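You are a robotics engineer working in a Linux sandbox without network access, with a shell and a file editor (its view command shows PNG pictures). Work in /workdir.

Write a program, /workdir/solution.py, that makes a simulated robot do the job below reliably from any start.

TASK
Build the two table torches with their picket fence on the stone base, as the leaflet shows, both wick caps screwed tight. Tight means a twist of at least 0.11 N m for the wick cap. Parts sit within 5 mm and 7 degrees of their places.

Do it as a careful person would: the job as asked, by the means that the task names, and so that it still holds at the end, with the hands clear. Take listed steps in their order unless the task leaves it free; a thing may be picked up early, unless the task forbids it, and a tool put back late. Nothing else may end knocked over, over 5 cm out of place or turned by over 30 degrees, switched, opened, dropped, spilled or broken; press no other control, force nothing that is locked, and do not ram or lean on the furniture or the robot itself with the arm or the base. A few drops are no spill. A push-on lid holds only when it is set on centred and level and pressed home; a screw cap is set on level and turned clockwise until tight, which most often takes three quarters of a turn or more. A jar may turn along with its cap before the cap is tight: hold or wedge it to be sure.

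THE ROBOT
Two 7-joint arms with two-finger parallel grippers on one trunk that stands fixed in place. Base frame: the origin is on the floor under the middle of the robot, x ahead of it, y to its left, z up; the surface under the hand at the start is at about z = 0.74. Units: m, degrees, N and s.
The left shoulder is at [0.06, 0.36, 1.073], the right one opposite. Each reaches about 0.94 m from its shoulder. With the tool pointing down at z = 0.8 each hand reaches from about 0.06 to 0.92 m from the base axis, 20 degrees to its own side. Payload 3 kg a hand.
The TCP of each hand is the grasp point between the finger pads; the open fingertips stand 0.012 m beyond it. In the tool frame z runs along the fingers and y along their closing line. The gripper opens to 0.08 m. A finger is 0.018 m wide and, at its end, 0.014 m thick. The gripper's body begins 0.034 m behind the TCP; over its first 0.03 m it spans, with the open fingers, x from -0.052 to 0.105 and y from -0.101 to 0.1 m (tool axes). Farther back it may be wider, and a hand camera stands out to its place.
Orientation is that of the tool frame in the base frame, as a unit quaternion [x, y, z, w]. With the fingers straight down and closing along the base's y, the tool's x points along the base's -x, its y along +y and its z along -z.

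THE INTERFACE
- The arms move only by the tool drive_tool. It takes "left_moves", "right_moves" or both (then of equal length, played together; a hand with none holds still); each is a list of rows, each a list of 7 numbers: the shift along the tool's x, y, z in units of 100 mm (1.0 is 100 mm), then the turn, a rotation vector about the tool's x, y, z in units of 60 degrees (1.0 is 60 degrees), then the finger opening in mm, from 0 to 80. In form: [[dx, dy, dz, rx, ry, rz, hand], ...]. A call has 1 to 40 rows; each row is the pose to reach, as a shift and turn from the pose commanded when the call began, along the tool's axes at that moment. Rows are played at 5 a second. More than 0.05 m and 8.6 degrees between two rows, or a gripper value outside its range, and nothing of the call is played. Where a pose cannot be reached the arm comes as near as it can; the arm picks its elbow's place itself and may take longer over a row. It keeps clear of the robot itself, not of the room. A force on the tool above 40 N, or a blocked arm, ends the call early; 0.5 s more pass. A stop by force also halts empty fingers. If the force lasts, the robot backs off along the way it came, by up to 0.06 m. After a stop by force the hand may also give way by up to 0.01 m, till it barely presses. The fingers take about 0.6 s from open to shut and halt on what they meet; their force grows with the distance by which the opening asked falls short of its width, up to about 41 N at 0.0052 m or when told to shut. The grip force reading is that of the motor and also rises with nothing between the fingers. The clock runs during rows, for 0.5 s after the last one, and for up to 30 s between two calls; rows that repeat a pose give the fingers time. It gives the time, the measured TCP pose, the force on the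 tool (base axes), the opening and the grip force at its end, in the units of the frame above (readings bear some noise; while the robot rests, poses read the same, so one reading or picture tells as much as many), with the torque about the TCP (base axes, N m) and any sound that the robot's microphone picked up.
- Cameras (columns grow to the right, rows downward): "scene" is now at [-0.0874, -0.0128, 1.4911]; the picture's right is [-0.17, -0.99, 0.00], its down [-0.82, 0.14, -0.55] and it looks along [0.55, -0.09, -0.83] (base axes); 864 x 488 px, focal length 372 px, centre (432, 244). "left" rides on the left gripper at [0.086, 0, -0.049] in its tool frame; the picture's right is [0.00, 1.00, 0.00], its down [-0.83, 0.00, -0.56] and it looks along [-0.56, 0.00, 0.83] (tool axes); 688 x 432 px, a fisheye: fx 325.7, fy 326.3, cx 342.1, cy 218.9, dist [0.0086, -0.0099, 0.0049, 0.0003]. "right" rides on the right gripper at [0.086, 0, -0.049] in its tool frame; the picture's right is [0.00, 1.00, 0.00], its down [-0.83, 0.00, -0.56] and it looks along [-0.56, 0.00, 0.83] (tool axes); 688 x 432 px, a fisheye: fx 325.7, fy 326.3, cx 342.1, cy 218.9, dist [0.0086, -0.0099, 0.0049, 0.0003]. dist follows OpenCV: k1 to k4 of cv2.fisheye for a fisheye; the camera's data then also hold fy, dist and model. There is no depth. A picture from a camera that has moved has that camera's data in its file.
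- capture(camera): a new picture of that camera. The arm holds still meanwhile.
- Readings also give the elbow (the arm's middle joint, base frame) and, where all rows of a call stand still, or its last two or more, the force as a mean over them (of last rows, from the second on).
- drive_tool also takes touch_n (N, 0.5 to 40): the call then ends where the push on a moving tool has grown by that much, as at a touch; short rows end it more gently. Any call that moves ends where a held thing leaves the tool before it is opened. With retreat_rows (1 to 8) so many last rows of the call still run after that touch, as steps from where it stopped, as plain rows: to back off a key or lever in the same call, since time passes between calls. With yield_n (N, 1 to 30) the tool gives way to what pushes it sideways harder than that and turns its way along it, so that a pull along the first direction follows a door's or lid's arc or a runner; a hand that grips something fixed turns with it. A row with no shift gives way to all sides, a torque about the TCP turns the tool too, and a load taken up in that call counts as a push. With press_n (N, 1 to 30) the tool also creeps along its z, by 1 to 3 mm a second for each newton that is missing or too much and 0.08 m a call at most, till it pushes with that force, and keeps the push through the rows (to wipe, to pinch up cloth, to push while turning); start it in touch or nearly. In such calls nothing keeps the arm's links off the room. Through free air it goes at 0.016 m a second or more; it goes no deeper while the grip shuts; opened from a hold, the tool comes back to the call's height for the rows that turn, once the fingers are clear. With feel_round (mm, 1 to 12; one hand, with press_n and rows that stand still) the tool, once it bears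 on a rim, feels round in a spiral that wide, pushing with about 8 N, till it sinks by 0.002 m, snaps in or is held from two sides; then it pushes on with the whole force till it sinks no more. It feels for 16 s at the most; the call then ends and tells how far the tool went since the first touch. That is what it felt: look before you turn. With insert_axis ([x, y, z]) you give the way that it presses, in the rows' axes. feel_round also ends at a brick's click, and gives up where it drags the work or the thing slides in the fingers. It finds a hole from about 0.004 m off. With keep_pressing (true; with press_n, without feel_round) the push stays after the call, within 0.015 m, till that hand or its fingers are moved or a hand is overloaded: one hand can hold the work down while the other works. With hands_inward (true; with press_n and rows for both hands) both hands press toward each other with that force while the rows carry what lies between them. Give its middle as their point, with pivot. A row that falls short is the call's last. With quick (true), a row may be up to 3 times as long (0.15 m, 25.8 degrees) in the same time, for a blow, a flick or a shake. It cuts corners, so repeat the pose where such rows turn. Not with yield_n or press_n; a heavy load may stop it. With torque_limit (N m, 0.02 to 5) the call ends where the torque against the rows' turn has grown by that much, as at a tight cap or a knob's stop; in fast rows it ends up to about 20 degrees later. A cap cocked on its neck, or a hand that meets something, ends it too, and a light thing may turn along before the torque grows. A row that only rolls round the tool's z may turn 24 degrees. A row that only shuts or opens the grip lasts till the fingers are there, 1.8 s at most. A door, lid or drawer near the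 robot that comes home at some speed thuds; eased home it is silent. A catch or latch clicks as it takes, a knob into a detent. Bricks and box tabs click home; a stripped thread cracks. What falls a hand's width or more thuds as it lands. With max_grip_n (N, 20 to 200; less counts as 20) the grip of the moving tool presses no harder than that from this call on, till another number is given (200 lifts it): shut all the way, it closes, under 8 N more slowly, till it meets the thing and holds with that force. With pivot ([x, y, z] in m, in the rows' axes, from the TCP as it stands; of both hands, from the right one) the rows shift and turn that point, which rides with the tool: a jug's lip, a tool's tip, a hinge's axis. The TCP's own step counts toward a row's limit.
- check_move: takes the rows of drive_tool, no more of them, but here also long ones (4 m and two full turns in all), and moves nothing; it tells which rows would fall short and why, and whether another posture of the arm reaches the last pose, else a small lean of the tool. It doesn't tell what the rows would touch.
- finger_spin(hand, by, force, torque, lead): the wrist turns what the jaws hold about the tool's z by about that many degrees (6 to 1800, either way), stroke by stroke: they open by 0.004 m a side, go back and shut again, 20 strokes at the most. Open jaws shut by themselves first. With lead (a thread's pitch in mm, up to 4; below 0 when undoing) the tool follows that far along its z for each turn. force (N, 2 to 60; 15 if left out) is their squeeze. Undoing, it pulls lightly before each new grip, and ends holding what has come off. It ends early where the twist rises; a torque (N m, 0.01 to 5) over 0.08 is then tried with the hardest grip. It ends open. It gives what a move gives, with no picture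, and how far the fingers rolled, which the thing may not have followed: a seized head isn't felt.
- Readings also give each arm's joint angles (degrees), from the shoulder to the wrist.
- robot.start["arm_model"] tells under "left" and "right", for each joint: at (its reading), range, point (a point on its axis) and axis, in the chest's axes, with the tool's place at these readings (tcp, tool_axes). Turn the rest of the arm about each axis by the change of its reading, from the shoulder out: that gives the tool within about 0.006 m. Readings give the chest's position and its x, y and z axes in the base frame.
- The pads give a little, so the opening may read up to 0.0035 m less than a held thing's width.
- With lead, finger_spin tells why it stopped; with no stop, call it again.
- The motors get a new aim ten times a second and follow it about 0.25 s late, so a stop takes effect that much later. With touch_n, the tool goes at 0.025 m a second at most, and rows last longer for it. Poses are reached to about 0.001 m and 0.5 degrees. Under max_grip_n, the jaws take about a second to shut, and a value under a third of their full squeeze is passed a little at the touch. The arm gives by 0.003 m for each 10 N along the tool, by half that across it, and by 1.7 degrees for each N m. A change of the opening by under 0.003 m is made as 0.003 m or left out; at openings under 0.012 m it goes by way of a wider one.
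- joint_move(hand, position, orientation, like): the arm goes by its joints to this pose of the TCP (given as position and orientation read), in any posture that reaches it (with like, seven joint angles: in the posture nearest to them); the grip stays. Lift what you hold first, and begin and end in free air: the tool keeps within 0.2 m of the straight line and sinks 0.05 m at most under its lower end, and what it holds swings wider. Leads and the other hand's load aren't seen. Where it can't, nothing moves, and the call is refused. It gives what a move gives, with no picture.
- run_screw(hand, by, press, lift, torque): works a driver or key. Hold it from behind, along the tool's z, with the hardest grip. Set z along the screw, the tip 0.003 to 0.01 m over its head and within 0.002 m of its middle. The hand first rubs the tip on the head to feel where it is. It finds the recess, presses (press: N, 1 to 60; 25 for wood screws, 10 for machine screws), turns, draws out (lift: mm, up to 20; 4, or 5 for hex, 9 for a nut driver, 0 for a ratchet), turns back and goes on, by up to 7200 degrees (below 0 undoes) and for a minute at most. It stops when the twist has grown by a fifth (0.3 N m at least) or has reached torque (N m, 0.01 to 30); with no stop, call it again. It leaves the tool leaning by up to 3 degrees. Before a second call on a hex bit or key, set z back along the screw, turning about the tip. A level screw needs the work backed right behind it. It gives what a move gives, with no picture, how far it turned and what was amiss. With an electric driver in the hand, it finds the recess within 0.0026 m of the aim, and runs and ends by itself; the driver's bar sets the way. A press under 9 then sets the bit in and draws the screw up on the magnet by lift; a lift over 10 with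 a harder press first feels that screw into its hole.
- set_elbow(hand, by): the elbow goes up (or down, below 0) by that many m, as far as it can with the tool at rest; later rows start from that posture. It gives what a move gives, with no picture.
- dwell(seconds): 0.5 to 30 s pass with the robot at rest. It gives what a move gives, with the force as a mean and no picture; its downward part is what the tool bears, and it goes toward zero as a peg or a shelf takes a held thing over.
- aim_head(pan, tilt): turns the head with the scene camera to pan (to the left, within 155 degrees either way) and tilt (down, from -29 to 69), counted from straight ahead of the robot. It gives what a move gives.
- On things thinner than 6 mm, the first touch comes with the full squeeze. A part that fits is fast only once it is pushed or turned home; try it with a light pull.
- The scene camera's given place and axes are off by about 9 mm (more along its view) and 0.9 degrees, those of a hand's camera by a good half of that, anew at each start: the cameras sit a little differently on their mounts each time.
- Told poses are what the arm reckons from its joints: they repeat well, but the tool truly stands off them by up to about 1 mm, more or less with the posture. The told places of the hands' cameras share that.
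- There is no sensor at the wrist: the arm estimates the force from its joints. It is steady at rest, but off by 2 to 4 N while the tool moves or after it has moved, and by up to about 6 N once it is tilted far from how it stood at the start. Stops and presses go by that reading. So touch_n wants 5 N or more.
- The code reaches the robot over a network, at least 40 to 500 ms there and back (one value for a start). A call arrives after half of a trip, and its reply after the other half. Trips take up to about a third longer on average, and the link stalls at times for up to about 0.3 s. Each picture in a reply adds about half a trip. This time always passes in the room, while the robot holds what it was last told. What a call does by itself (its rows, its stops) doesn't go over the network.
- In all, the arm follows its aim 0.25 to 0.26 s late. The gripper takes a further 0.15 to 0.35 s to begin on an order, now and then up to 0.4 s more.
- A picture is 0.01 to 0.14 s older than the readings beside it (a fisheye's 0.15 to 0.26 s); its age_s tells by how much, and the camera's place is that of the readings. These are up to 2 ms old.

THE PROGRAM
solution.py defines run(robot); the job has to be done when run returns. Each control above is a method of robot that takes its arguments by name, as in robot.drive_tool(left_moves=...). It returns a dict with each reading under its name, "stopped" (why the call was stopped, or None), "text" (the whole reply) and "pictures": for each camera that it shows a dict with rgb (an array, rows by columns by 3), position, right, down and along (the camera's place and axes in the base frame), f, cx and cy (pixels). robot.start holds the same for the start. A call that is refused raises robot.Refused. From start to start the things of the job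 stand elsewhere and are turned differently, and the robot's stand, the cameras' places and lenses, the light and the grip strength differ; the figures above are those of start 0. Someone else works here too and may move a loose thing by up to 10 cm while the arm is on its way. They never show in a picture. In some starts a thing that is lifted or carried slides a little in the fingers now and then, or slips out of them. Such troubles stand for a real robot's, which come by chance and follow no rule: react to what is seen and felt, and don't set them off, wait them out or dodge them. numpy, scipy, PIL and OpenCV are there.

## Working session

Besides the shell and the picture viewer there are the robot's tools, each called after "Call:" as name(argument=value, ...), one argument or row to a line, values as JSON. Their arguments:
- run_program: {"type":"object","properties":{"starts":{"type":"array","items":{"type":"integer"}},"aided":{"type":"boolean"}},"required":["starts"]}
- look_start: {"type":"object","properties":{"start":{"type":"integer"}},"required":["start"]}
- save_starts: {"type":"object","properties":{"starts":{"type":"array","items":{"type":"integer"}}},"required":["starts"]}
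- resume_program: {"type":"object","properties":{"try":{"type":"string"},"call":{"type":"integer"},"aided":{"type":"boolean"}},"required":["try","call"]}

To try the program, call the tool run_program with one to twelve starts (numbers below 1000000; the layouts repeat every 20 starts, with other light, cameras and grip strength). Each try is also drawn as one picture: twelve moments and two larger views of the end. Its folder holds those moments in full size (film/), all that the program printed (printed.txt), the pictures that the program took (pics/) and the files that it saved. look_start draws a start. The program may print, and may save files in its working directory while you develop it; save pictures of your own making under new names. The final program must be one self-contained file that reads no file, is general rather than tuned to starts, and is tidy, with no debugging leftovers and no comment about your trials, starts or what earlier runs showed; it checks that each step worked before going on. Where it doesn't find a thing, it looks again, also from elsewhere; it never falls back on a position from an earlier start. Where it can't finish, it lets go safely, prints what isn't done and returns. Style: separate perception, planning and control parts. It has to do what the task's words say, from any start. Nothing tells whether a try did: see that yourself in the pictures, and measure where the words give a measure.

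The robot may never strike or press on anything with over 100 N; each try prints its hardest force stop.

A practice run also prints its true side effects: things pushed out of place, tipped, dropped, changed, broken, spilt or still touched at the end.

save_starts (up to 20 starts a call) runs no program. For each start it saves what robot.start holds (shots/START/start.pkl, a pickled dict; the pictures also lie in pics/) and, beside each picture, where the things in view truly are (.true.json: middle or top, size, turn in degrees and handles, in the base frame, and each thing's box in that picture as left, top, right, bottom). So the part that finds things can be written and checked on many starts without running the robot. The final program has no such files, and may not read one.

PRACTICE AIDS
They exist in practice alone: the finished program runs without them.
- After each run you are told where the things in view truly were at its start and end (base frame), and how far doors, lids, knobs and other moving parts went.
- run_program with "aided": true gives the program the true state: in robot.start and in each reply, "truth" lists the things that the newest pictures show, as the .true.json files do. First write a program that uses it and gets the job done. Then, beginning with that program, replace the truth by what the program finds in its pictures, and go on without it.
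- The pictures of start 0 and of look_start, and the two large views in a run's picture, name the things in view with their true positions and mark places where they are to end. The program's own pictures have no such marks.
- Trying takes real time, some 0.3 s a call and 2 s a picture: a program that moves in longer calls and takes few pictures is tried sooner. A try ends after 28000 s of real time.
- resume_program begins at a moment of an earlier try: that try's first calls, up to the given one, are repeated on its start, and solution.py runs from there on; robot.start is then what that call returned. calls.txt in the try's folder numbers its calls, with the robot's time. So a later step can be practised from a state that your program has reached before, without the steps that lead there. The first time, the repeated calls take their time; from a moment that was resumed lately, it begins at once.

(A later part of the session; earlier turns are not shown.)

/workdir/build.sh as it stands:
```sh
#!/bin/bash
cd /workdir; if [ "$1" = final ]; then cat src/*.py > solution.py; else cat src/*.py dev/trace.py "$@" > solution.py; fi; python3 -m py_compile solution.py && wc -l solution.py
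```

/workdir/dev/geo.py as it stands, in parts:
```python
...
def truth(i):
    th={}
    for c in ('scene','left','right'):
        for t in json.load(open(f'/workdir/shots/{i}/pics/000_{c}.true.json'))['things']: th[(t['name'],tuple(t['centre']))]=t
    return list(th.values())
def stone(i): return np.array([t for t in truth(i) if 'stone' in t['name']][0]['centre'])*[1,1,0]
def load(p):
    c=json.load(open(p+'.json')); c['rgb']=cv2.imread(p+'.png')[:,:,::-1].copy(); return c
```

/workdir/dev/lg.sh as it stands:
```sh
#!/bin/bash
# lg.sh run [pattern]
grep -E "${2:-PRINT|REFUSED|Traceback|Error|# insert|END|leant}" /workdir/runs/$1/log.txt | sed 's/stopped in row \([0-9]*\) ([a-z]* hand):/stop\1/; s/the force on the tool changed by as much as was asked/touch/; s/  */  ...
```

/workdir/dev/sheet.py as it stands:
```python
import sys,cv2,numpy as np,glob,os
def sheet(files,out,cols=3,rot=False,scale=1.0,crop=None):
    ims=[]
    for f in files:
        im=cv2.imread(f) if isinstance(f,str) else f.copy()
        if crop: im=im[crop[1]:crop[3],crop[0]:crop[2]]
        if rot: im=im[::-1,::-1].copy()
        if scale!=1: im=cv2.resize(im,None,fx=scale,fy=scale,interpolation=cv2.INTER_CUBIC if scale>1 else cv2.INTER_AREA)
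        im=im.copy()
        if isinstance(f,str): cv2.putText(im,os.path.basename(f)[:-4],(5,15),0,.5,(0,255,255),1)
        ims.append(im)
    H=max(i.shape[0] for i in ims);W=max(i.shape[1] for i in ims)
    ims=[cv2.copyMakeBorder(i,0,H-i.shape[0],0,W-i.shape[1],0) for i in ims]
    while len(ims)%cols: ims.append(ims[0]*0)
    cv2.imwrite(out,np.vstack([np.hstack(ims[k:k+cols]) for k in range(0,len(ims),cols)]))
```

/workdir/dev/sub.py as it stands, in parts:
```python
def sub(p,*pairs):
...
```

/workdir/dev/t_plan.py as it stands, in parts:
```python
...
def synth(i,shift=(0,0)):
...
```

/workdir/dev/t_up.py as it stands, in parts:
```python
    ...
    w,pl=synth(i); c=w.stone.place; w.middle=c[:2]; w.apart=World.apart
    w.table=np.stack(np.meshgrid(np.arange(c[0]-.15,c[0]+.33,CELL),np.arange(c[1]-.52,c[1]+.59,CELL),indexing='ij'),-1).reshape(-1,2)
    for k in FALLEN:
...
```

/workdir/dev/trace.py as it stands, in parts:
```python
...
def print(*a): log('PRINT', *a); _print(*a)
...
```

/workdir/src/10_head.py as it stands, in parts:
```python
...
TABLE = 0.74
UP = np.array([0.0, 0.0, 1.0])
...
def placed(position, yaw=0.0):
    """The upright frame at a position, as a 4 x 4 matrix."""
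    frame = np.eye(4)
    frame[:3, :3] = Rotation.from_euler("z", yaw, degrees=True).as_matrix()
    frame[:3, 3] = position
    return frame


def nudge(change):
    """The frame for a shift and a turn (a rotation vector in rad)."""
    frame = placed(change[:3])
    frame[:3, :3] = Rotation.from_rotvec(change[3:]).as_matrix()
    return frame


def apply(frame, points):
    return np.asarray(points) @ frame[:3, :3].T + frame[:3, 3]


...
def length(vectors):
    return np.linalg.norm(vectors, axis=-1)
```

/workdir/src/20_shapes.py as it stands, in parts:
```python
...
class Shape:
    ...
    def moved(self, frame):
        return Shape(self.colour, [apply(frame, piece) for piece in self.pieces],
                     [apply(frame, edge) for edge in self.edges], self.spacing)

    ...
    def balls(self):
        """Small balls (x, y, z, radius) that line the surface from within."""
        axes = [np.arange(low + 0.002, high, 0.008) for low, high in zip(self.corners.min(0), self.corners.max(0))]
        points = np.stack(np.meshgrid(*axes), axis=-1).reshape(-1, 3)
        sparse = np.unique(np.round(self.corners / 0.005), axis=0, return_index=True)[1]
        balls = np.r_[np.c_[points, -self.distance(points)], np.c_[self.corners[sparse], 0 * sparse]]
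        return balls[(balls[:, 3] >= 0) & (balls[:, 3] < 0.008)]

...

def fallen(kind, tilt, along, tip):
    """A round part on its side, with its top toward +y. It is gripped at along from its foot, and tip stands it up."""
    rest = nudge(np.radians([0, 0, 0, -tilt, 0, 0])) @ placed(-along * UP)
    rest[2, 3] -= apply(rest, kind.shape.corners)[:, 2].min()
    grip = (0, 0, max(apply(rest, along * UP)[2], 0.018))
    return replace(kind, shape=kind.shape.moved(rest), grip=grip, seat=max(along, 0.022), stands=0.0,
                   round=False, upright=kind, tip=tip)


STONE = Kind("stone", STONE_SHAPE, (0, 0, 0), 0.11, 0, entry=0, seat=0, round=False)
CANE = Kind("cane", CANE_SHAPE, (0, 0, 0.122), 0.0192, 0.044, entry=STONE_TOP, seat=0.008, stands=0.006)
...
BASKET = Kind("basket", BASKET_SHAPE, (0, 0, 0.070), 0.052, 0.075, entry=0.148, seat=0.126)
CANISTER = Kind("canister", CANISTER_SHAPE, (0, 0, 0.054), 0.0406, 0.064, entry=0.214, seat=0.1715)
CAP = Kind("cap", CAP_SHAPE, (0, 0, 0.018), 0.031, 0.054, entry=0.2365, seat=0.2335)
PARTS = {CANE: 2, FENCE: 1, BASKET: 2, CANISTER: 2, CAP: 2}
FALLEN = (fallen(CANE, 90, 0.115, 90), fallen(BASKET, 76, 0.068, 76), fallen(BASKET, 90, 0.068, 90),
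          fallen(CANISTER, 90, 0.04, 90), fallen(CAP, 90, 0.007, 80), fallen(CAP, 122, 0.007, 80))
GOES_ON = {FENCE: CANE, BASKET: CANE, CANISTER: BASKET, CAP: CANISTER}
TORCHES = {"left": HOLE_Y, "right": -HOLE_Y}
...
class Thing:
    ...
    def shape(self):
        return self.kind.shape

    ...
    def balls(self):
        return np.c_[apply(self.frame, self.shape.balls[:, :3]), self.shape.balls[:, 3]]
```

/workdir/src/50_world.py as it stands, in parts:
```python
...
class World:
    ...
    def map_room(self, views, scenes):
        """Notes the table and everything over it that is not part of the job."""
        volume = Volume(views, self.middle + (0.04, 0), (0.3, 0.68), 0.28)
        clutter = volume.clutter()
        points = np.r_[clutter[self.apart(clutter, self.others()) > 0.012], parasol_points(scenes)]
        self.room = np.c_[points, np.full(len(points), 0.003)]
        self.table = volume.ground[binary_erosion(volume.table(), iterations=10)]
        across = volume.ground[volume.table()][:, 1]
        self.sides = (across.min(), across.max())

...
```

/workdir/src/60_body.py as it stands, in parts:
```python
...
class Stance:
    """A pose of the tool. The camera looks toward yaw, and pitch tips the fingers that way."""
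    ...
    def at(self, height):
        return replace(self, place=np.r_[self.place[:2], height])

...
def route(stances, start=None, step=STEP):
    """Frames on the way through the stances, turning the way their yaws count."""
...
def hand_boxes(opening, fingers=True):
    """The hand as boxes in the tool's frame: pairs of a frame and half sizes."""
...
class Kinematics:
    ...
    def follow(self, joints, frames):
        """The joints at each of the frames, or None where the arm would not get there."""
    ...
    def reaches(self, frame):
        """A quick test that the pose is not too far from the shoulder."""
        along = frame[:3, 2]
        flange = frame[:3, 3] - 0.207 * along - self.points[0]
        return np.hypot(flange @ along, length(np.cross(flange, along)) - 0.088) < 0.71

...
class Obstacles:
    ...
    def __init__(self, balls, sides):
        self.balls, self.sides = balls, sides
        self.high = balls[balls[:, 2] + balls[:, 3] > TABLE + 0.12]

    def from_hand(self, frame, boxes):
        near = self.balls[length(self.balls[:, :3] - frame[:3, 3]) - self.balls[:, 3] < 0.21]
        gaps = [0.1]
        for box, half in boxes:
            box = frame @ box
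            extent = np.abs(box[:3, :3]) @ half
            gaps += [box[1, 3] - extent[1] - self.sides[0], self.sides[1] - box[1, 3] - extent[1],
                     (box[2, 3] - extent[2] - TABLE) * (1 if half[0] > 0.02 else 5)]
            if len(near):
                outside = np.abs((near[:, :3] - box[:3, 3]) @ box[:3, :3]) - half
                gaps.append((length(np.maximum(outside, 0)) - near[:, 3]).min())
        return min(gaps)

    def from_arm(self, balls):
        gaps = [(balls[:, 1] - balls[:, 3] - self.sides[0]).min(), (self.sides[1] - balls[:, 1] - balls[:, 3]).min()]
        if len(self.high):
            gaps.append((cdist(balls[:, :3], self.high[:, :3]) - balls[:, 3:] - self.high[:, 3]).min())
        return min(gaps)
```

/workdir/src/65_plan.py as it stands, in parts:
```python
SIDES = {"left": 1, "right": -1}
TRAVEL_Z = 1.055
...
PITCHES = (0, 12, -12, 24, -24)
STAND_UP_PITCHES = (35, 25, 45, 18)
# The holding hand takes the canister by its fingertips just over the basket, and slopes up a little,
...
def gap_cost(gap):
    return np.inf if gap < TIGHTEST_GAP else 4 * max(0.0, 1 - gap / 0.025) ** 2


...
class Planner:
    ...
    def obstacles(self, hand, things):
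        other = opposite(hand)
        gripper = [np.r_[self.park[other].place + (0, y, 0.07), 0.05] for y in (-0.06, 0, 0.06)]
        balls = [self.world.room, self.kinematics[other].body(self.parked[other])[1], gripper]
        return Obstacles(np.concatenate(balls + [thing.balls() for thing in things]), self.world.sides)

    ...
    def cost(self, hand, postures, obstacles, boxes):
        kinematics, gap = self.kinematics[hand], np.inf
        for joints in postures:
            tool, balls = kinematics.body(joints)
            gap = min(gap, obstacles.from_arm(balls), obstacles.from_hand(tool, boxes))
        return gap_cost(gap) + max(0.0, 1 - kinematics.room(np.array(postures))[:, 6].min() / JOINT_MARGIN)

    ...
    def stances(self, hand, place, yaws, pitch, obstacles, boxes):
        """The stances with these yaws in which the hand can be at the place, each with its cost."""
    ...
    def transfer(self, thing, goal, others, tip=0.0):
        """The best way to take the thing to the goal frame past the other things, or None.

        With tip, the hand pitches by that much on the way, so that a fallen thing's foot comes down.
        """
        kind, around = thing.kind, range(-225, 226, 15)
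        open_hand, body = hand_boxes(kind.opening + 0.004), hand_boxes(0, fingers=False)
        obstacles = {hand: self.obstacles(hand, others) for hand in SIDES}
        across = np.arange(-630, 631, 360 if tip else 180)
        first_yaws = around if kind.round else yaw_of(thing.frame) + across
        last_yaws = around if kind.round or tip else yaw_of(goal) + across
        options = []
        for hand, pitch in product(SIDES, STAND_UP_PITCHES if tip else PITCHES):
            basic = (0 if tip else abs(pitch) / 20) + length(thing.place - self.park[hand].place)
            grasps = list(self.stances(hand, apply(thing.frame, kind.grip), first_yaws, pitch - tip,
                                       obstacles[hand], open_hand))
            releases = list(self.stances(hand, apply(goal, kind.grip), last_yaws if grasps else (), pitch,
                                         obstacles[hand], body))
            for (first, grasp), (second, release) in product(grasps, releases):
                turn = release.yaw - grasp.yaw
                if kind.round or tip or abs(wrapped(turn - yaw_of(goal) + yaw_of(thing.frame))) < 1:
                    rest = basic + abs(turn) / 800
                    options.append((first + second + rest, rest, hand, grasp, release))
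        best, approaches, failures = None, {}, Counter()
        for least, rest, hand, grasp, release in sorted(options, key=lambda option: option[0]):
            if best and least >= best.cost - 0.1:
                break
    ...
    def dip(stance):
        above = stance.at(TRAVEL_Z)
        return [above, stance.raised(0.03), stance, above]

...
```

```bash
cd /workdir; for r in 019_start3 019_start27; do echo == $r; dev/lg.sh $r 'PRINT|TOPPLE|NOPLAN|# find_parts|Traceback|Error|END' 260; python3 -c "
import json
for t in json.load(open('runs/$r/truth.json')): print(t['name'],[round(x,3) for x in t['centre']],t.get('yaw'),t.get('tilt'),t.get('size'))
"; done
```

```text
== 019_start3
[29 39] # find_parts [('cane', [3.0, 21.0]), ('cane', [1.0, 27.0]), ('fence', [-12.0, 2.0]), ('basket', [-11.0, 32.0]), ('basket', [-10.0, 20.0]), ('canister', [-2.0, -29.0]), ('canister', [-11.0, -20.0]), ('cap', [-3.0, -38.0]), ('cap', [-18.0, -32.0])] cpu 7
[51 110] TOPPLE the left arm fell short
[124 281] # find_parts [('cane_f', [-5.0, 32.0]), ('cane', [1.0, 27.0]), ('fence', [-12.0, 2.0]), ('basket', [-11.0, 32.0]), ('basket', [-10.0, 20.0]), ('canister_f', [5.0, -28.0]), ('canister', [-11.0, -20.0]), ('cap_f', [-8.0, -38.0])] cpu 7.1
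[144 319] # find_parts [('cane_f', [-5.0, 32.0]), ('cane', [1.0, 27.0]), ('fence', [-12.0, 2.0]), ('basket', [-11.0, 32.0]), ('basket', [-10.0, 20.0]), ('canister_f', [5.0, -28.0]), ('canister', [-11.0, -20.0]), ('cap_f', [-8.0, -38.0]), ('cap', [-14.0, -24.0]
[168 373] # find_parts [('cane_f', [-5.0, 32.0]), ('cane', [1.0, 27.0]), ('fence', [-12.0, 2.0]), ('basket', [-11.0, 32.0]), ('basket', [-10.0, 20.0]), ('canister_f', [5.0, -28.0]), ('canister', [-11.0, -20.0]), ('cap_f', [-8.0, -38.0])] cpu 6.9
[188 411] # find_parts [('cane_f', [-5.0, 32.0]), ('cane', [1.0, 27.0]), ('fence', [-12.0, 2.0]), ('basket', [-11.0, 32.0]), ('basket', [-10.0, 20.0]), ('canister_f', [5.0, -28.0]), ('canister', [-11.0, -20.0]), ('cap_f', [-8.0, -38.0]), ('cap', [-14.0, -24.0]
[188 411] END cpu 58
small picket fence [0.38, 0.001, 0.779] 84.0 0 [0.19, 0.043, 0.078]
bamboo cane [0.507, 0.246, 0.816] -72.0 0 [0.02, 0.02, 0.14]
torch basket [0.396, 0.181, 0.784] -142.0 0 [0.053, 0.053, 0.088]
torch canister [0.549, -0.301, 0.761] -159.0 90 [0.042, 0.042, 0.065]
bamboo cane [0.478, 0.34, 0.75] 148.0 90 [0.02, 0.02, 0.14]
torch basket [0.393, 0.297, 0.784] -1.0 0 [0.053, 0.053, 0.088]
torch canister [0.389, -0.215, 0.773] -81.0 0 [0.042, 0.042, 0.065]
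wick cap [0.422, -0.405, 0.752] -23.0 123 [0.032, 0.032, 0.033]
wick cap [0.362, -0.256, 0.756] -2.0 0 [0.032, 0.032, 0.033]
pink rugby ball [0.65, 0.36, 0.796] -87.0 0 [0.176, 0.104, 0.104]
cane holder [0.517, 0.215, 0.755] -72.0 0 [0.12, 0.06, 0.03]
leaflet [0.833, -0.289, 0.873] -78.0 0 [0.42, 0.193, 0.265]
== 019_start27
[29 37] # find_parts [('cane', [-0.0, 27.0]), ('cane', [0.0, 20.0]), ('fence', [-17.0, 1.0]), ('basket', [-13.0, 38.0]), ('basket', [-10.0, 28.0]), ('canister', [12.0, -22.0]), ('canister', [2.0, -22.0]), ('cap', [-10.0, 1.0]), ('cap', [-10.0, 9.0])] cpu 8.3
[57 120] TOPPLE the canister is no longer where it was
[115 249] # find_parts [('cane', [0.0, 20.0]), ('cane_f', [-8.0, 33.0]), ('fence', [-17.0, 1.0]), ('basket', [-10.0, 28.0]), ('basket_f', [-10.0, 17.0]), ('canister', [9.0, -31.0]), ('canister', [2.0, -22.0]), ('cap', [-17.0, 35.0])] cpu 8.4
[135 287] # find_parts [('cane', [0.0, 20.0]), ('cane_f', [-8.0, 33.0]), ('fence', [-17.0, 1.0]), ('basket', [-10.0, 28.0]), ('basket_f', [-10.0, 17.0]), ('canister', [9.0, -31.0]), ('canister', [2.0, -22.0]), ('cap', [-17.0, 35.0])] cpu 1.6
[188 407] # find_parts [('cane', [0.0, 20.0]), ('cane_f', [-8.0, 33.0]), ('fence', [-17.0, 1.0]), ('basket', [-10.0, 28.0]), ('basket', [-15.0, 18.0]), ('canister', [9.0, -31.0]), ('canister', [2.0, -22.0]), ('cap', [-17.0, 35.0])] cpu 9.3
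[208 446] # find_parts [('cane', [0.0, 20.0]), ('cane_f', [-8.0, 33.0]), ('fence', [-17.0, 1.0]), ('basket', [-10.0, 28.0]), ('basket', [-15.0, 18.0]), ('canister', [9.0, -31.0]), ('canister', [2.0, -22.0]), ('cap', [-17.0, 35.0])] cpu 1.7
[208 446] END cpu 45
small picket fence [0.382, -0.015, 0.779] -96.0 0 [0.19, 0.043, 0.078]
bamboo cane [0.48, 0.359, 0.75] -4.0 90 [0.02, 0.02, 0.14]
torch basket [0.455, 0.257, 0.784] -139.0 0 [0.053, 0.053, 0.088]
torch canister [0.571, -0.242, 0.773] -3.0 0 [0.042, 0.042, 0.065]
bamboo cane [0.554, 0.181, 0.816] -84.0 0 [0.02, 0.02, 0.14]
torch basket [0.44, 0.168, 0.765] -2.0 76 [0.053, 0.053, 0.088]
torch canister [0.642, -0.326, 0.773] -80.0 0 [0.042, 0.042, 0.065]
wick cap [0.38, 0.33, 0.756] 23.0 0 [0.032, 0.032, 0.033]
wick cap [0.255, -0.408, 0.012] -70.0 123 [0.032, 0.032, 0.033]
pink rugby ball [0.7, 0.36, 0.796] -87.0 0 [0.176, 0.104, 0.104]
cane holder [0.551, 0.212, 0.755] -84.0 0 [0.12, 0.06, 0.03]
leaflet [0.898, -0.285, 0.873] -91.0 0 [0.42, 0.193, 0.265]
```

View /workdir/runs/019_start3/film.png

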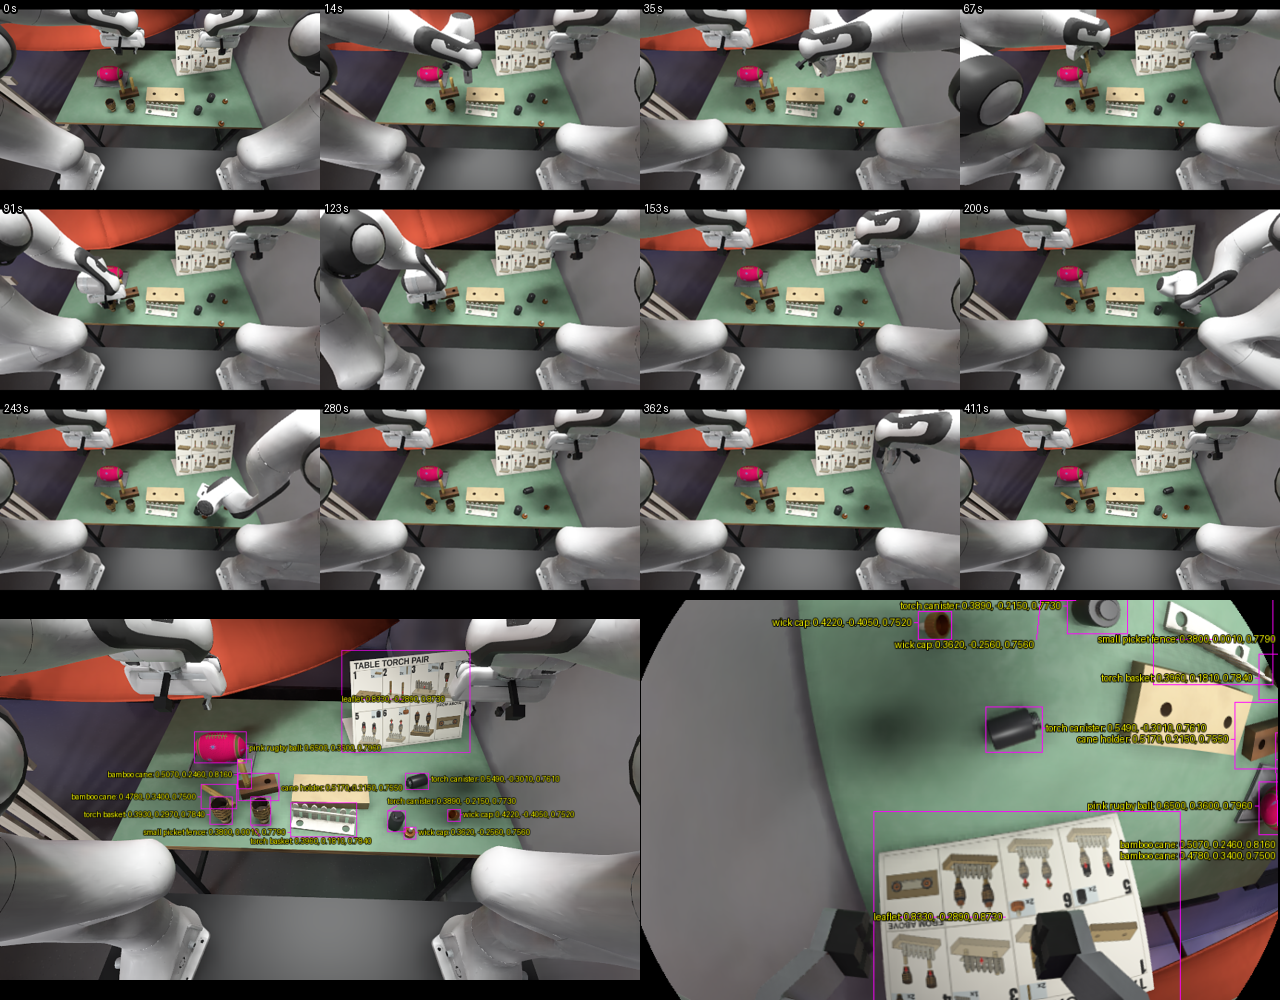

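```bash
cd /workdir
./build.sh; cd dev; cat lib.py; cat > t_up2.py <<'E'
from t_plan import *
i=int(sys.argv[1]); w,pl=synth(i); c=w.stone.place
for hand in SIDES:
  ob=pl.obstacles(hand,[w.stone])
  for pos in ((-.05,.28),(-.05,-.28)):
    if pos[1]*SIDES[hand]<0: continue
    for z,pitch,op in ((.018,-45,.048),(.025,-50,.068),(.115,45,0),(.045,35,0),(.03,30,0)):
      out=[]
      for yaw in range(-225,226,15):
        st=Stance(np.r_[c[:2]+pos,TABLE+z],yaw,pitch); B=hand_boxes(op,op>0)
        if not -120 < -SIDES[hand]*yaw < 230: continue
        if not pl.kinematics[hand].reaches(st.at(TRAVEL_Z).frame): out.append('%d:R'%yaw); continue
        if gap_cost(ob.from_hand(st.frame,B))==np.inf: out.append('%d:G'%yaw); continue
        q=pl.kinematics[hand].follow(pl.parked[hand],route([pl.park[hand],*pl.dip(st)]))
        if q is None: out.append('%d:K'%yaw); continue
        out.append('%d:%.1f'%(yaw,pl.cost(hand,q,ob,B)))
      print(hand,z,pitch,*out)
E
python3 t_up2.py 3;python3 t_up2.py 18
```

```text
1625 solution.py
import glob,json,os,sys,time,pickle
for _f in sorted(glob.glob('/workdir/src/*.py')): exec(compile(open(_f).read(),_f,'exec'))
np.set_printoptions(precision=4, suppress=True, linewidth=200)
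from sheet import sheet
def pic(p):
    c=json.load(open(p[:-4]+'.json')); c['rgb']=cv2.imread(p)[:,:,::-1].copy(); return c
CAM=np.eye(4); CAM[:3,:3]=np.array([[0,1,0],[-.8276,0,-.5613],[-.5613,0,.8276]]).T; CAM[:3,3]=[.086,0,-.049]
def vload(p):
    v=View(pic(p)); v.name=p
    if 'scene' not in p: v.tool=v.told@np.linalg.inv(CAM)
    return v
def draw(view,items,scale=1,crop=None,hiders=()):
    im=cv2.resize(view.rgb[:,:,::-1],None,fx=scale,fy=scale,interpolation=cv2.INTER_CUBIC); allp=[]
    for k,(shape,frame) in enumerate(items):
        px,_,_=edge_rows(shape,frame,view,hiders,frame); px=(px+.5)*scale-.5; allp.append(px)
        for x,y in px: cv2.circle(im,(int(x*16),int(y*16)),14 if scale>1 else 8,[(255,0,255),(255,255,0),(0,0,255)][k%3],-1,cv2.LINE_AA,4)
    if crop:
        P=np.concatenate(allp)
        if len(P)==0: P=np.zeros((1,2))
        c=((P.min(0)+P.max(0))/2).astype(int); im=cv2.getRectSubPix(im,crop,(float(c[0]),float(c[1])))
    return im[::-1,::-1].copy() if view.fisheye is not None else im
def things(run): 
    T={}
    for t in json.load(open(run+'/truth.json')): T.setdefault(t['name'].split()[-1],[]).append(t)
    return T
def hand_views(run,h): return [vload(p) for p in sorted(glob.glob(f'{run}/pics/*_{h}.png')) if '/000_' not in p]
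def calibrated(run):
    T=things(run); c=np.array(T['stone'][0]['centre']); F=placed([c[0],c[1],TABLE]); out={}
    for h in ('left','right'):
        V=hand_views(run,h)
        f=fit_outline(STONE.shape,F,V,(.004,.004,.0005,.05,.05,1),mount_slack=(.004,.004,.005,.4,.4,.4))
        for v in V: v.correct(f.mount)
        out[h]=V
    return T,out
def rectify(view,origin,ex,ey,xr,yr,res=0.0002,grid=0.01):
    X,Y=np.meshgrid(np.arange(xr[0],xr[1],res),np.arange(yr[1],yr[0],-res))
    im=cv2.remap(view.rgb[:,:,::-1].copy(),view.project(origin+X[...,None]*ex+Y[...,None]*ey).astype(np.float32),None,cv2.INTER_CUBIC)
    im=(255*(im/255.)**0.7).astype(np.uint8)
    for x in np.arange(np.ceil(xr[0]/grid)*grid,xr[1],grid):
        for y in np.arange(np.ceil(yr[0]/grid)*grid,yr[1],grid):
            p=(int(round((x-xr[0])/res)),int(round((yr[1]-y)/res))); cv2.drawMarker(im,p,(0,0,255) if abs(x)<1e-6 or abs(y)<1e-6 else (255,255,0),0,5,1)
    return im
RUNS=[r for r in sorted(glob.glob('/workdir/runs/013_*')) if os.path.exists(r+'/truth.json')]
KD={k.name:k for k in (STONE,*PARTS)}; KD.update({k.name+'_%d'%i:k for i,k in enumerate(FALLEN)}); SH={n:k.shape for n,k in KD.items()}
def true_frame(name,t):
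    o=np.array(t['centre']); o[2]=t['foot_top_z'][0]; F=placed(o,t['yaw']+90 if name in('fence','stone','holder') else 0)
    return F@placed([.002,0,0]) if name=='fence' else F
left 0.018 -45 -225:G -210:K -195:K -180:K -165:K -150:G -135:G -120:G -105:G -90:G -75:G -60:G -45:G -30:G -15:G 0:G 15:G 30:G 45:G 60:G 75:G 90:G 105:G
left 0.025 -50 -225:G -210:K -195:K -180:K -165:K -150:G -135:G -120:G -105:G -90:G -75:G -60:G -45:G -30:G -15:G 0:G 15:G 30:G 45:G 60:G 75:G 90:G 105:G
left 0.115 45 -225:0.0 -210:0.5 -195:inf -180:inf -165:inf -150:inf -135:inf -120:0.5 -105:0.0 -90:0.0 -75:0.0 -60:0.0 -45:K -30:K -15:K 0:K 15:K 30:K 45:0.0 60:0.0 75:0.0 90:0.7 105:1.0
left 0.045 35 -225:G -210:G -195:G -180:G -165:G -150:G -135:1.5 -120:0.6 -105:0.6 -90:0.6 -75:0.6 -60:0.6 -45:K -30:K -15:K 0:K 15:K 30:K 45:0.6 60:0.6 75:0.6 90:1.3 105:G
left 0.03 30 -225:G -210:G -195:G -180:G -165:G -150:G -135:1.6 -120:1.6 -105:1.6 -90:1.6 -75:1.6 -60:1.6 -45:1.6 -30:K -15:K 0:K 15:K 30:K 45:1.5 60:1.6 75:1.6 90:2.3 105:G
right 0.018 -45 -105:2.5 -90:2.5 -75:2.5 -60:2.5 -45:2.6 -30:2.6 -15:2.6 0:2.6 15:2.6 30:2.6 45:2.6 60:2.6 75:2.5 90:2.5 105:2.5 120:2.5 135:2.5 150:K 165:K 180:K 195:K 210:K 225:K
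right 0.025 -50 -105:2.1 -90:2.1 -75:2.1 -60:2.2 -45:2.2 -30:2.1 -15:2.1 0:2.1 15:2.1 30:2.2 45:2.2 60:2.2 75:2.1 90:2.1 105:2.1 120:2.1 135:2.1 150:K 165:K 180:K 195:K 210:K 225:K
right 0.115 45 -105:0.9 -90:0.5 -75:0.0 -60:0.0 -45:K -30:K -15:K 0:K 15:K 30:K 45:K 60:0.0 75:0.0 90:0.0 105:0.0 120:0.0 135:0.0 150:0.0 165:0.0 180:0.0 195:0.0 210:0.0 225:0.2
right 0.045 35 -105:1.6 -90:1.2 -75:0.6 -60:0.6 -45:K -30:K -15:K 0:K 15:K 30:K 45:K 60:0.6 75:0.6 90:0.6 105:0.6 120:0.6 135:0.7 150:0.7 165:0.6 180:0.7 195:0.7 210:0.7 225:1.1
right 0.03 30 -105:2.6 -90:2.1 -75:1.6 -60:1.5 -45:K -30:K -15:K 0:K 15:K 30:K 45:1.6 60:1.6 75:1.6 90:1.6 105:1.6 120:1.6 135:1.6 150:1.6 165:1.6 180:1.6 195:1.6 210:1.6 225:2.2
left 0.018 -45 -225:G -210:G -195:G -180:2.5 -165:2.6 -150:2.8 -135:G -120:G -105:G -90:G -75:G -60:G -45:R -30:R -15:R 0:R 15:R 30:R 45:G 60:G 75:G 90:G 105:G
left 0.025 -50 -225:G -210:G -195:G -180:2.1 -165:2.1 -150:G -135:G -120:G -105:G -90:G -75:G -60:G -45:R -30:R -15:R 0:R 15:R 30:R 45:G 60:G 75:G 90:G 105:G
left 0.115 45 -225:R -210:R -195:R -180:R -165:R -150:R -135:inf -120:0.3 -105:0.0 -90:0.0 -75:0.0 -60:0.0 -45:0.0 -30:K -15:K 0:1.0 15:1.0 30:1.0 45:K 60:1.0 75:1.0 90:1.0 105:1.0
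left 0.045 35 -225:G -210:R -195:R -180:R -165:R -150:G -135:1.6 -120:0.7 -105:0.7 -90:0.7 -75:0.7 -60:0.7 -45:0.6 -30:0.7 -15:0.6 0:1.6 15:1.0 30:1.5 45:1.6 60:1.6 75:1.6 90:1.6 105:4.0
left 0.03 30 -225:G -210:G -195:G -180:G -165:G -150:G -135:1.7 -120:1.6 -105:1.6 -90:1.6 -75:1.6 -60:1.6 -45:1.6 -30:1.6 -15:1.6 0:1.5 15:1.6 30:1.6 45:2.5 60:2.6 75:2.5 90:2.5 105:4.0
right 0.018 -45 -105:2.6 -90:2.6 -75:2.6 -60:2.5 -45:2.5 -30:R -15:R 0:R 15:R 30:R 45:R 60:2.5 75:2.5 90:2.5 105:2.6 120:2.6 135:2.6 150:2.6 165:2.5 180:2.5 195:K 210:K 225:inf
right 0.025 -50 -105:2.2 -90:2.1 -75:2.1 -60:2.1 -45:2.1 -30:R -15:R 0:R 15:R 30:R 45:R 60:2.1 75:2.1 90:2.1 105:2.1 120:2.1 135:2.2 150:2.1 165:2.1 180:K 195:K 210:K 225:K
right 0.115 45 -105:1.0 -90:1.0 -75:1.0 -60:1.0 -45:K -30:inf -15:1.4 0:2.5 15:K 30:0.0 45:0.0 60:0.0 75:0.0 90:0.0 105:0.0 120:0.0 135:0.0 150:R 165:R 180:R 195:R 210:R 225:R
right 0.045 35 -105:1.6 -90:1.6 -75:1.6 -60:1.6 -45:K -30:1.5 -15:1.2 0:K 15:0.7 30:0.7 45:0.6 60:0.7 75:0.7 90:0.7 105:0.7 120:0.7 135:0.7 150:0.7 165:0.7 180:R 195:R 210:0.7 225:1.5
right 0.03 30 -105:2.5 -90:2.5 -75:2.6 -60:2.5 -45:2.3 -30:1.6 -15:1.6 0:1.6 15:1.6 30:1.6 45:1.6 60:1.6 75:1.6 90:1.6 105:1.6 120:1.6 135:1.6 150:1.6 165:1.6 180:1.6 195:1.6 210:1.6 225:2.3
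```

```bash
cd /workdir; for f in runs/01[4-9]*/log.txt; do grep -n -B1 "left the tool" $f | sed 's/j=\[[^]]*\]//; s/  */ /g' | cut -c1-200 | sed "s|^|$(echo $f | cut -d/ -f2) |"; done; cat dev/x_slip.py; for f in runs/01[4-9]*/log.txt; do echo $f $(grep -c "# transfer" $f) $(tail -1 $f); done
```

```text
017_start0 68-[35 64] l drive p=[400.5 223.2 869.7] yaw -60.0 pit 0.1 w=19.1 F=[-1.4, -0.7, 0.7] 
017_start0 69:[36 66] l drive p=[401.1 223.5 904.7] yaw -60.0 pit 0.1 w=0.0 F=[-0.4, 1.7, -0.1] stopped in row 8 (left hand): the held thing left the tool
017_start0 70:[36 66] PRINT Trying to fit the left cane: stopped in row 8 (left hand): the held thing left the tool; the commanded pose is now the measured one.
017_start0 --
017_start0 159-[87 164] l drive p=[398.7 287.7 904.4] yaw 0.0 pit 0.1 w=18.3 F=[-0.9, 0.1, -0.2] 
017_start0 160:[88 165] l drive p=[ 403.5 257.6 1055.8] yaw -0.0 pit 0.0 w=0.0 F=[-1.2, 1.8, -0.2] heard: thud stopped in row 5 (left hand): the held thing left the tool
017_start0 161:[88 165] PRINT Trying to fit the right cane: stopped in row 5 (left hand): the held thing left the tool; the commanded pose is now the measured one.
017_start0 --
017_start0 244-[137 259] r drive p=[299.5 61.6 845. ] yaw -75.7 pit 0.2 w=3.6 F=[-0.8, 0.4, -2.2] 
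017_start0 245:[138 260] r drive p=[299.9 61.8 995.1] yaw -75.6 pit -0.1 w=0.0 F=[0.6, -0.2, -1.6] heard: thud stopped in row 4 (right hand): the held thing left the tool
017_start0 246:[138 260] PRINT Trying to fit the picket fence: stopped in row 4 (right hand): the held thing left the tool; the commanded pose is now the measured one.
018_start3 184-[176 216] capture left
018_start3 185:[177 217] l drive p=[525.9 185. 899.7] yaw -29.8 pit -0.1 w=0.0 F=[-0.3, 0.8, -1.9] stopped in row 4 (left hand): the held thing left the tool
018_start3 --
018_start3 301-[288 352] capture right
018_start3 302:[289 353] r drive p=[ 389.1 -214.8 841.5] yaw -0.2 pit 0.2 w=30.6 F=[-0.9, -0.5, 0.7] stopped in row 4 (right hand): the held thing left the tool
def _x(robot):
    job = Job(robot); job.get_ready()
    T = lambda name: [t for t in _S['truth'] if t['name'].endswith(name) and t['tilt'] < 5 and t['foot_top_z'][0] < .75]
    for k in range(14):
        kind = (CANISTER, CANE, CAP, CANE)[k % 4]
        look_ahead(robot); c = T(kind.name)
        if not c: continue
        t = c[(k // 4) % len(c)]; arm = job.arms['left' if t['centre'][1] > 0 else 'right']
        g = Stance(np.array([*t['centre'][:2], t['foot_top_z'][0] + kind.grip[2]]), -30.0 if kind is CANE else 0.0)
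        try:
            arm.opening = kind.opening; arm.fly(g.at(TRAVEL_Z), g.raised(.06)); arm.feel((g.frame, .005)); arm.grasp(kind); t0 = _S['clock']; out = []
            for h in (.01, .02, .03, .045, .06, .06, .06, .08, .1, .1, .1):
                s = arm.drive(glide(arm.frame, g.raised(h).frame, .01)); arm.look()
                q = min((q for q in _S['truth'] if q['name'] == t['name']), key=lambda q: length(np.array(q['centre'][:2]) - g.place[:2]))
                d = (np.array(q['centre']) - t['centre'] - (arm.frame[:3, 3] - g.place)) * 1000
                out.append('%.1fs h%d dz%.0f dxy%.0f t%d w%.1f f%.0f' % (_S['clock'] - t0, h * 1000, d[2], length(d[:2]), q['tilt'], arm.width * 1000, arm.reading[arm.hand + '_gripper_force']))
                if s or not arm.loaded: out.append('LOST'); break
            log('SLIP', k, kind.name, ' | '.join(out))
            if arm.loaded: arm.feel((g.frame, .005))
        except Trouble as e: log('SLIP', k, e)
        arm.set_fingers(kind.opening); arm.lift(.05); arm.go_park(arm.stance.at(TRAVEL_Z))
_run = _x
runs/014_start10/log.txt 0
runs/015_start10/log.txt 34 [329 641] END cpu 75
runs/016_start10/log.txt 32 [369 706] END cpu 68
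runs/016_start18/log.txt 10 [165 316] END cpu 40
runs/016_start3/log.txt 10 [165 290] END cpu 46
runs/017_start0/log.txt 13 [270 505] END cpu 83
runs/017_start10/log.txt 17 [289 748] END cpu 33
runs/017_start18/log.txt 15 [207 402] END cpu 34
runs/017_start3/log.txt 15 [245 650] END cpu 29
runs/017_start4/log.txt 19 [356 999] END cpu 52
runs/017_start5/log.txt 15 [283 690] END cpu 29
runs/018_start0/log.txt 0 [429 542] END cpu 5
runs/018_start20/log.txt 0 [428 503] END cpu 5
runs/018_start3/log.txt 0 [325 398] END cpu 4
runs/018_start40/log.txt 0 [428 535] END cpu 5
runs/019_start10/log.txt 3 [70 178] END cpu 14
runs/019_start27/log.txt 103 [208 446] END cpu 45
runs/019_start3/log.txt 455 [188 411] END cpu 58
runs/019_start4/log.txt 3 [66 148] END cpu 16
```

```bash
cd /workdir/dev; cat sub.py; python3 - <<'E'
from sub import sub
sub('src/20_shapes.py',
(('def fallen(','STONE = Kind'),'''def fallen(kind, tilt, along, tip, lifted=0.0):
    """A round part on its side, with its top toward +y.

    It is gripped at along from its foot, turned up by tip, and let go with its foot lifted off the table so far.
    """
    rest = nudge(np.radians([0, 0, 0, -tilt, 0, 0])) @ placed(-along * UP)
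    rest[2, 3] -= apply(rest, kind.shape.corners)[:, 2].min()
    grip = (0, 0, max(apply(rest, along * UP)[2], 0.018))
    return replace(kind, shape=kind.shape.moved(rest), grip=grip, seat=along + lifted, stands=0.0,
                   round=False, upright=kind, tip=tip)


'''),
(('FALLEN = (','GOES_ON'),'''FALLEN = (fallen(CANE, 90, 0.115, 90), fallen(BASKET, 76, 0.068, 76), fallen(BASKET, 90, 0.068, 90),
          fallen(CANISTER, 90, 0.043, 82), fallen(CAP, 90, 0.007, 76, 0.02), fallen(CAP, 123, 0.007, 82, 0.03))
'''))
E
sed -n '/^def fallen/,/^GOES_ON/p' ../src/20_shapes.py; python3 - <<'E'
from lib import *
B=hand_boxes(.05)
for p in (-55,-50,-47,-45,-40,-30,0,20,25,30,35,37,40,45,50,60):
    F=Stance(np.zeros(3),0,p).frame
    print(p,[round(float(((F@b)[2,3]-(np.abs((F@b)[:3,:3])@h)[2])*1000)) for b,h in B])
E
```

```text
def sub(p,*pairs):
    p='/workdir/'+p; s=open(p).read()
    for a,b in pairs:
        if isinstance(a,tuple):
            i=s.index(a[0]); j=s.index(a[1],i) if a[1] else len(s); s=s[:i]+b+s[j:]
        else:
            assert s.count(a)==1,(p,a,s.count(a))
            s=s.replace(a,b)
    open(p,'w').write(s)
def fallen(kind, tilt, along, tip, lifted=0.0):
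    """A round part on its side, with its top toward +y.

    It is gripped at along from its foot, turned up by tip, and let go with its foot lifted off the table so far.
    """
    rest = nudge(np.radians([0, 0, 0, -tilt, 0, 0])) @ placed(-along * UP)
    rest[2, 3] -= apply(rest, kind.shape.corners)[:, 2].min()
    grip = (0, 0, max(apply(rest, along * UP)[2], 0.018))
    return replace(kind, shape=kind.shape.moved(rest), grip=grip, seat=along + lifted, stands=0.0,
                   round=False, upright=kind, tip=tip)


STONE = Kind("stone", STONE_SHAPE, (0, 0, 0), 0.11, 0, entry=0, seat=0, round=False)
CANE = Kind("cane", CANE_SHAPE, (0, 0, 0.122), 0.0192, 0.044, entry=STONE_TOP, seat=0.008, stands=0.006)
FENCE = Kind("fence", FENCE_SHAPE, (-0.021, 0, 0.07), 0.0036, 0.03, entry=0.148, seat=STONE_TOP, round=False)
BASKET = Kind("basket", BASKET_SHAPE, (0, 0, 0.070), 0.052, 0.075, entry=0.148, seat=0.126)
CANISTER = Kind("canister", CANISTER_SHAPE, (0, 0, 0.054), 0.0406, 0.064, entry=0.214, seat=0.1715)
CAP = Kind("cap", CAP_SHAPE, (0, 0, 0.018), 0.031, 0.054, entry=0.2365, seat=0.2335)
PARTS = {CANE: 2, FENCE: 1, BASKET: 2, CANISTER: 2, CAP: 2}
FALLEN = (fallen(CANE, 90, 0.115, 90), fallen(BASKET, 76, 0.068, 76), fallen(BASKET, 90, 0.068, 90),
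          fallen(CANISTER, 90, 0.043, 82), fallen(CAP, 90, 0.007, 76, 0.02), fallen(CAP, 123, 0.007, 82, 0.03))
GOES_ON = {FENCE: CANE, BASKET: CANE, CANISTER: BASKET, CAP: CANISTER}
-55 [-8, -23, 20, 36, -15, -2, -15, -2, 90]
-50 [-3, -18, 29, 40, -16, -1, -16, -1, 91]
-47 [-1, -15, 35, 43, -16, 0, -16, 0, 91]
-45 [1, -13, 38, 45, -16, 1, -16, 1, 91]
-40 [5, -7, 47, 48, -16, 2, -16, 2, 90]
-30 [13, 3, 64, 55, -16, 5, -16, 5, 83]
0 [34, 34, 100, 63, -14, 12, -14, 12, 36]
20 [21, 32, 78, 22, -16, 8, -16, 8, -2]
25 [17, 31, 71, 11, -16, 6, -16, 6, -11]
30 [13, 29, 64, 0, -16, 5, -16, 5, -21]
35 [9, 28, 56, -11, -16, 4, -16, 4, -30]
37 [7, 27, 52, -16, -16, 3, -16, 3, -34]
40 [5, 26, 47, -22, -16, 2, -16, 2, -39]
45 [1, 24, 38, -33, -16, 1, -16, 1, -48]
50 [-3, 22, 29, -44, -16, -1, -16, -1, -56]
60 [-12, 17, 10, -64, -15, -4, -15, -4, -74]
```

```bash
cd /workdir/dev; python3 - <<'E'
from sub import sub
sub('src/65_plan.py',('STAND_UP_PITCHES = (35, 25, 45, 18)','STAND_UP_PITCHES = (35, 28, 45, 55, 18)'))
sub('src/50_world.py',('iterations=10)]','iterations=16)]'))
E
sed -i 's/c\[0\]-.15,c\[0\]+.33/c[0]-.12,c[0]+.26/; s/c\[1\]-.52,c\[1\]+.59/c[1]-.475,c[1]+.54/' t_up.py; time python3 t_up.py 3 18 5
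```

```text
3 cane 90 [-0.07  0.24] -101 lay None None 4s
3 basket 76 [-0.16  0.21] 66 lay None None 18s
3 basket 90 [-0.14  0.2 ] 136 direct left y-133 p-45 -> y45 p45 at [-0.12  0.22] cost 2.3 0s
3 canister 82 [-0.06 -0.17] -38 lay 45 right y51 p0 -> y135 p0 at [ 0.09 -0.42] cost 3.1 7s
3 cap 76 [-0.19 -0.36] -75 lay None None 8s
3 cap 82 [-0.01 -0.39] 22 direct right y112 p-47 -> y15 p35 at [-0.01 -0.39] cost 5.9 0s
18 cane 90 [-0.05  0.35] 167 lay None None 0s
18 basket 76 [-0.1   0.26] 16 lay 90 left y-73 p-12 -> y0 p-12 at [-0.02  0.4 ] cost 4.2 1s
18 basket 90 [-0.15  0.29] -47 lay None None 5s
18 canister 82 [-0.21 -0.26] 61 direct right y150 p-47 -> y30 p35 at [-0.11 -0.33] cost 4.1 0s
18 cap 76 [-0.01 -0.22] -2 lay None None 4s
18 cap 82 [-0.11 -0.12] 13 lay None None 8s
5 cane 90 [0.23 0.2 ] -7 lay None None 3s
5 basket 76 [-0.12  0.24] 152 direct left y-118 p-48 -> y-135 p28 at [-0.11  0.25] cost 1.9 0s
5 basket 90 [-0.13  0.29] 123 lay 180 left y33 p-24 -> y90 p-24 at [-0.05  0.31] cost 4.0 22s
5 canister 82 [ 0.03 -0.31] 115 lay None None 6s
5 cap 76 [-0.04 -0.23] -86 lay None None 8s
5 cap 82 [ 0.12 -0.13] 43 lay None None 9s
real	1m46.322s
user	1m42.856s
sys	0m0.099s
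```

```bash
cd /workdir/dev; python3 - <<'E'
from sub import sub
sub('src/65_plan.py',('STAND_UP_PITCHES = (35, 28, 45, 55, 18)\n',''),
('With tip, the hand pitches by that much on the way','With tip, the hand pitches back by that much on the way'),
('across = np.arange(-630, 631, 360 if tip else 180)','across = np.arange(-810, 631, 360 if tip else 180)'),
(('        for hand, pitch in product(SIDES, STAND','            for (first, grasp)'),'''        for hand, pitch in product(SIDES, PITCHES):
            basic = (abs(pitch) + abs(pitch - tip)) / 40 + length(thing.place - self.park[hand].place)
            grasps = list(self.stances(hand, apply(thing.frame, kind.grip), first_yaws, pitch, obstacles[hand], open_hand))
            releases = list(self.stances(hand, apply(goal, kind.grip), last_yaws if grasps else (), pitch - tip,
                                         obstacles[hand], body))
'''))
sub('src/60_body.py',(('        self.balls, self.sides = balls, sides','    def from_hand'),'''        self.balls, self.sides = balls[np.argsort(-balls[:, 2] - balls[:, 3])], sides
        self.tops = self.balls[:, 2] + self.balls[:, 3]

'''),
(('    def from_arm',None),'''    def from_arm(self, balls):
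        lowest = (balls[:, 2] - balls[:, 3]).min()
        high = self.balls[:np.count_nonzero(self.tops > lowest - 0.03)]
        return min((balls[:, 1] - balls[:, 3] - self.sides[0]).min(), (self.sides[1] - balls[:, 1] - balls[:, 3]).min(),
                   (cdist(balls[:, :3], high[:, :3]) - balls[:, 3:] - high[:, 3]).min(initial=lowest - TABLE))
'''))
sub('src/20_shapes.py',('fallen(CANISTER, 90, 0.043, 82), fallen(CAP, 90, 0.007, 76, 0.02), fallen(CAP, 123, 0.007, 82, 0.03))','fallen(CANISTER, 90, 0.043, 85), fallen(CAP, 90, 0.007, 72, 0.017), fallen(CAP, 123, 0.007, 82, 0.026))'))
E
time python3 t_up.py 3 18 5
```

```text
3 cane 90 [-0.07  0.24] -101 lay None None 11s
3 basket 76 [-0.16  0.21] 66 lay None None 20s
3 basket 90 [-0.14  0.2 ] 136 direct left y46 p12 -> y-135 p-78 at [-0.12  0.22] cost 3.6 0s
3 canister 85 [-0.06 -0.17] -38 lay 180 right y51 p0 -> y-90 p0 at [ 0.08 -0.35] cost 3.9 8s
3 cap 72 [-0.19 -0.36] -75 lay None None 17s
3 cap 82 [-0.01 -0.39] 22 direct right y-67 p24 -> y15 p-58 at [-0.01 -0.39] cost 6.5 0s
18 cane 90 [-0.05  0.35] 167 lay None None 1s
18 basket 76 [-0.1   0.26] 16 direct left y-73 p-12 -> y-135 p-88 at [-0.12  0.22] cost 6.8 0s
18 basket 90 [-0.15  0.29] -47 lay None None 9s
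18 canister 85 [-0.21 -0.26] 61 direct right y-29 p12 -> y135 p-73 at [-0.11 -0.33] cost 6.1 0s
18 cap 72 [-0.01 -0.22] -2 lay 90 right y88 p0 -> y180 p0 at [-0.01 -0.26] cost 1.3 0s
18 cap 82 [-0.11 -0.12] 13 lay None None 12s
5 cane 90 [0.23 0.2 ] -7 lay None None 13s
5 basket 76 [-0.12  0.24] 152 lay None None 34s
5 basket 90 [-0.13  0.29] 123 lay 135 left y33 p-24 -> y45 p-24 at [-0.05  0.31] cost 3.8 14s
5 canister 85 [ 0.03 -0.31] 115 lay None None 10s
5 cap 72 [-0.04 -0.23] -86 direct right y184 p24 -> y-15 p-48 at [-0.05 -0.26] cost 6.5 1s
5 cap 82 [ 0.12 -0.13] 43 lay None None 8s
real	2m40.100s
user	2m34.672s
sys	0m0.243s
```

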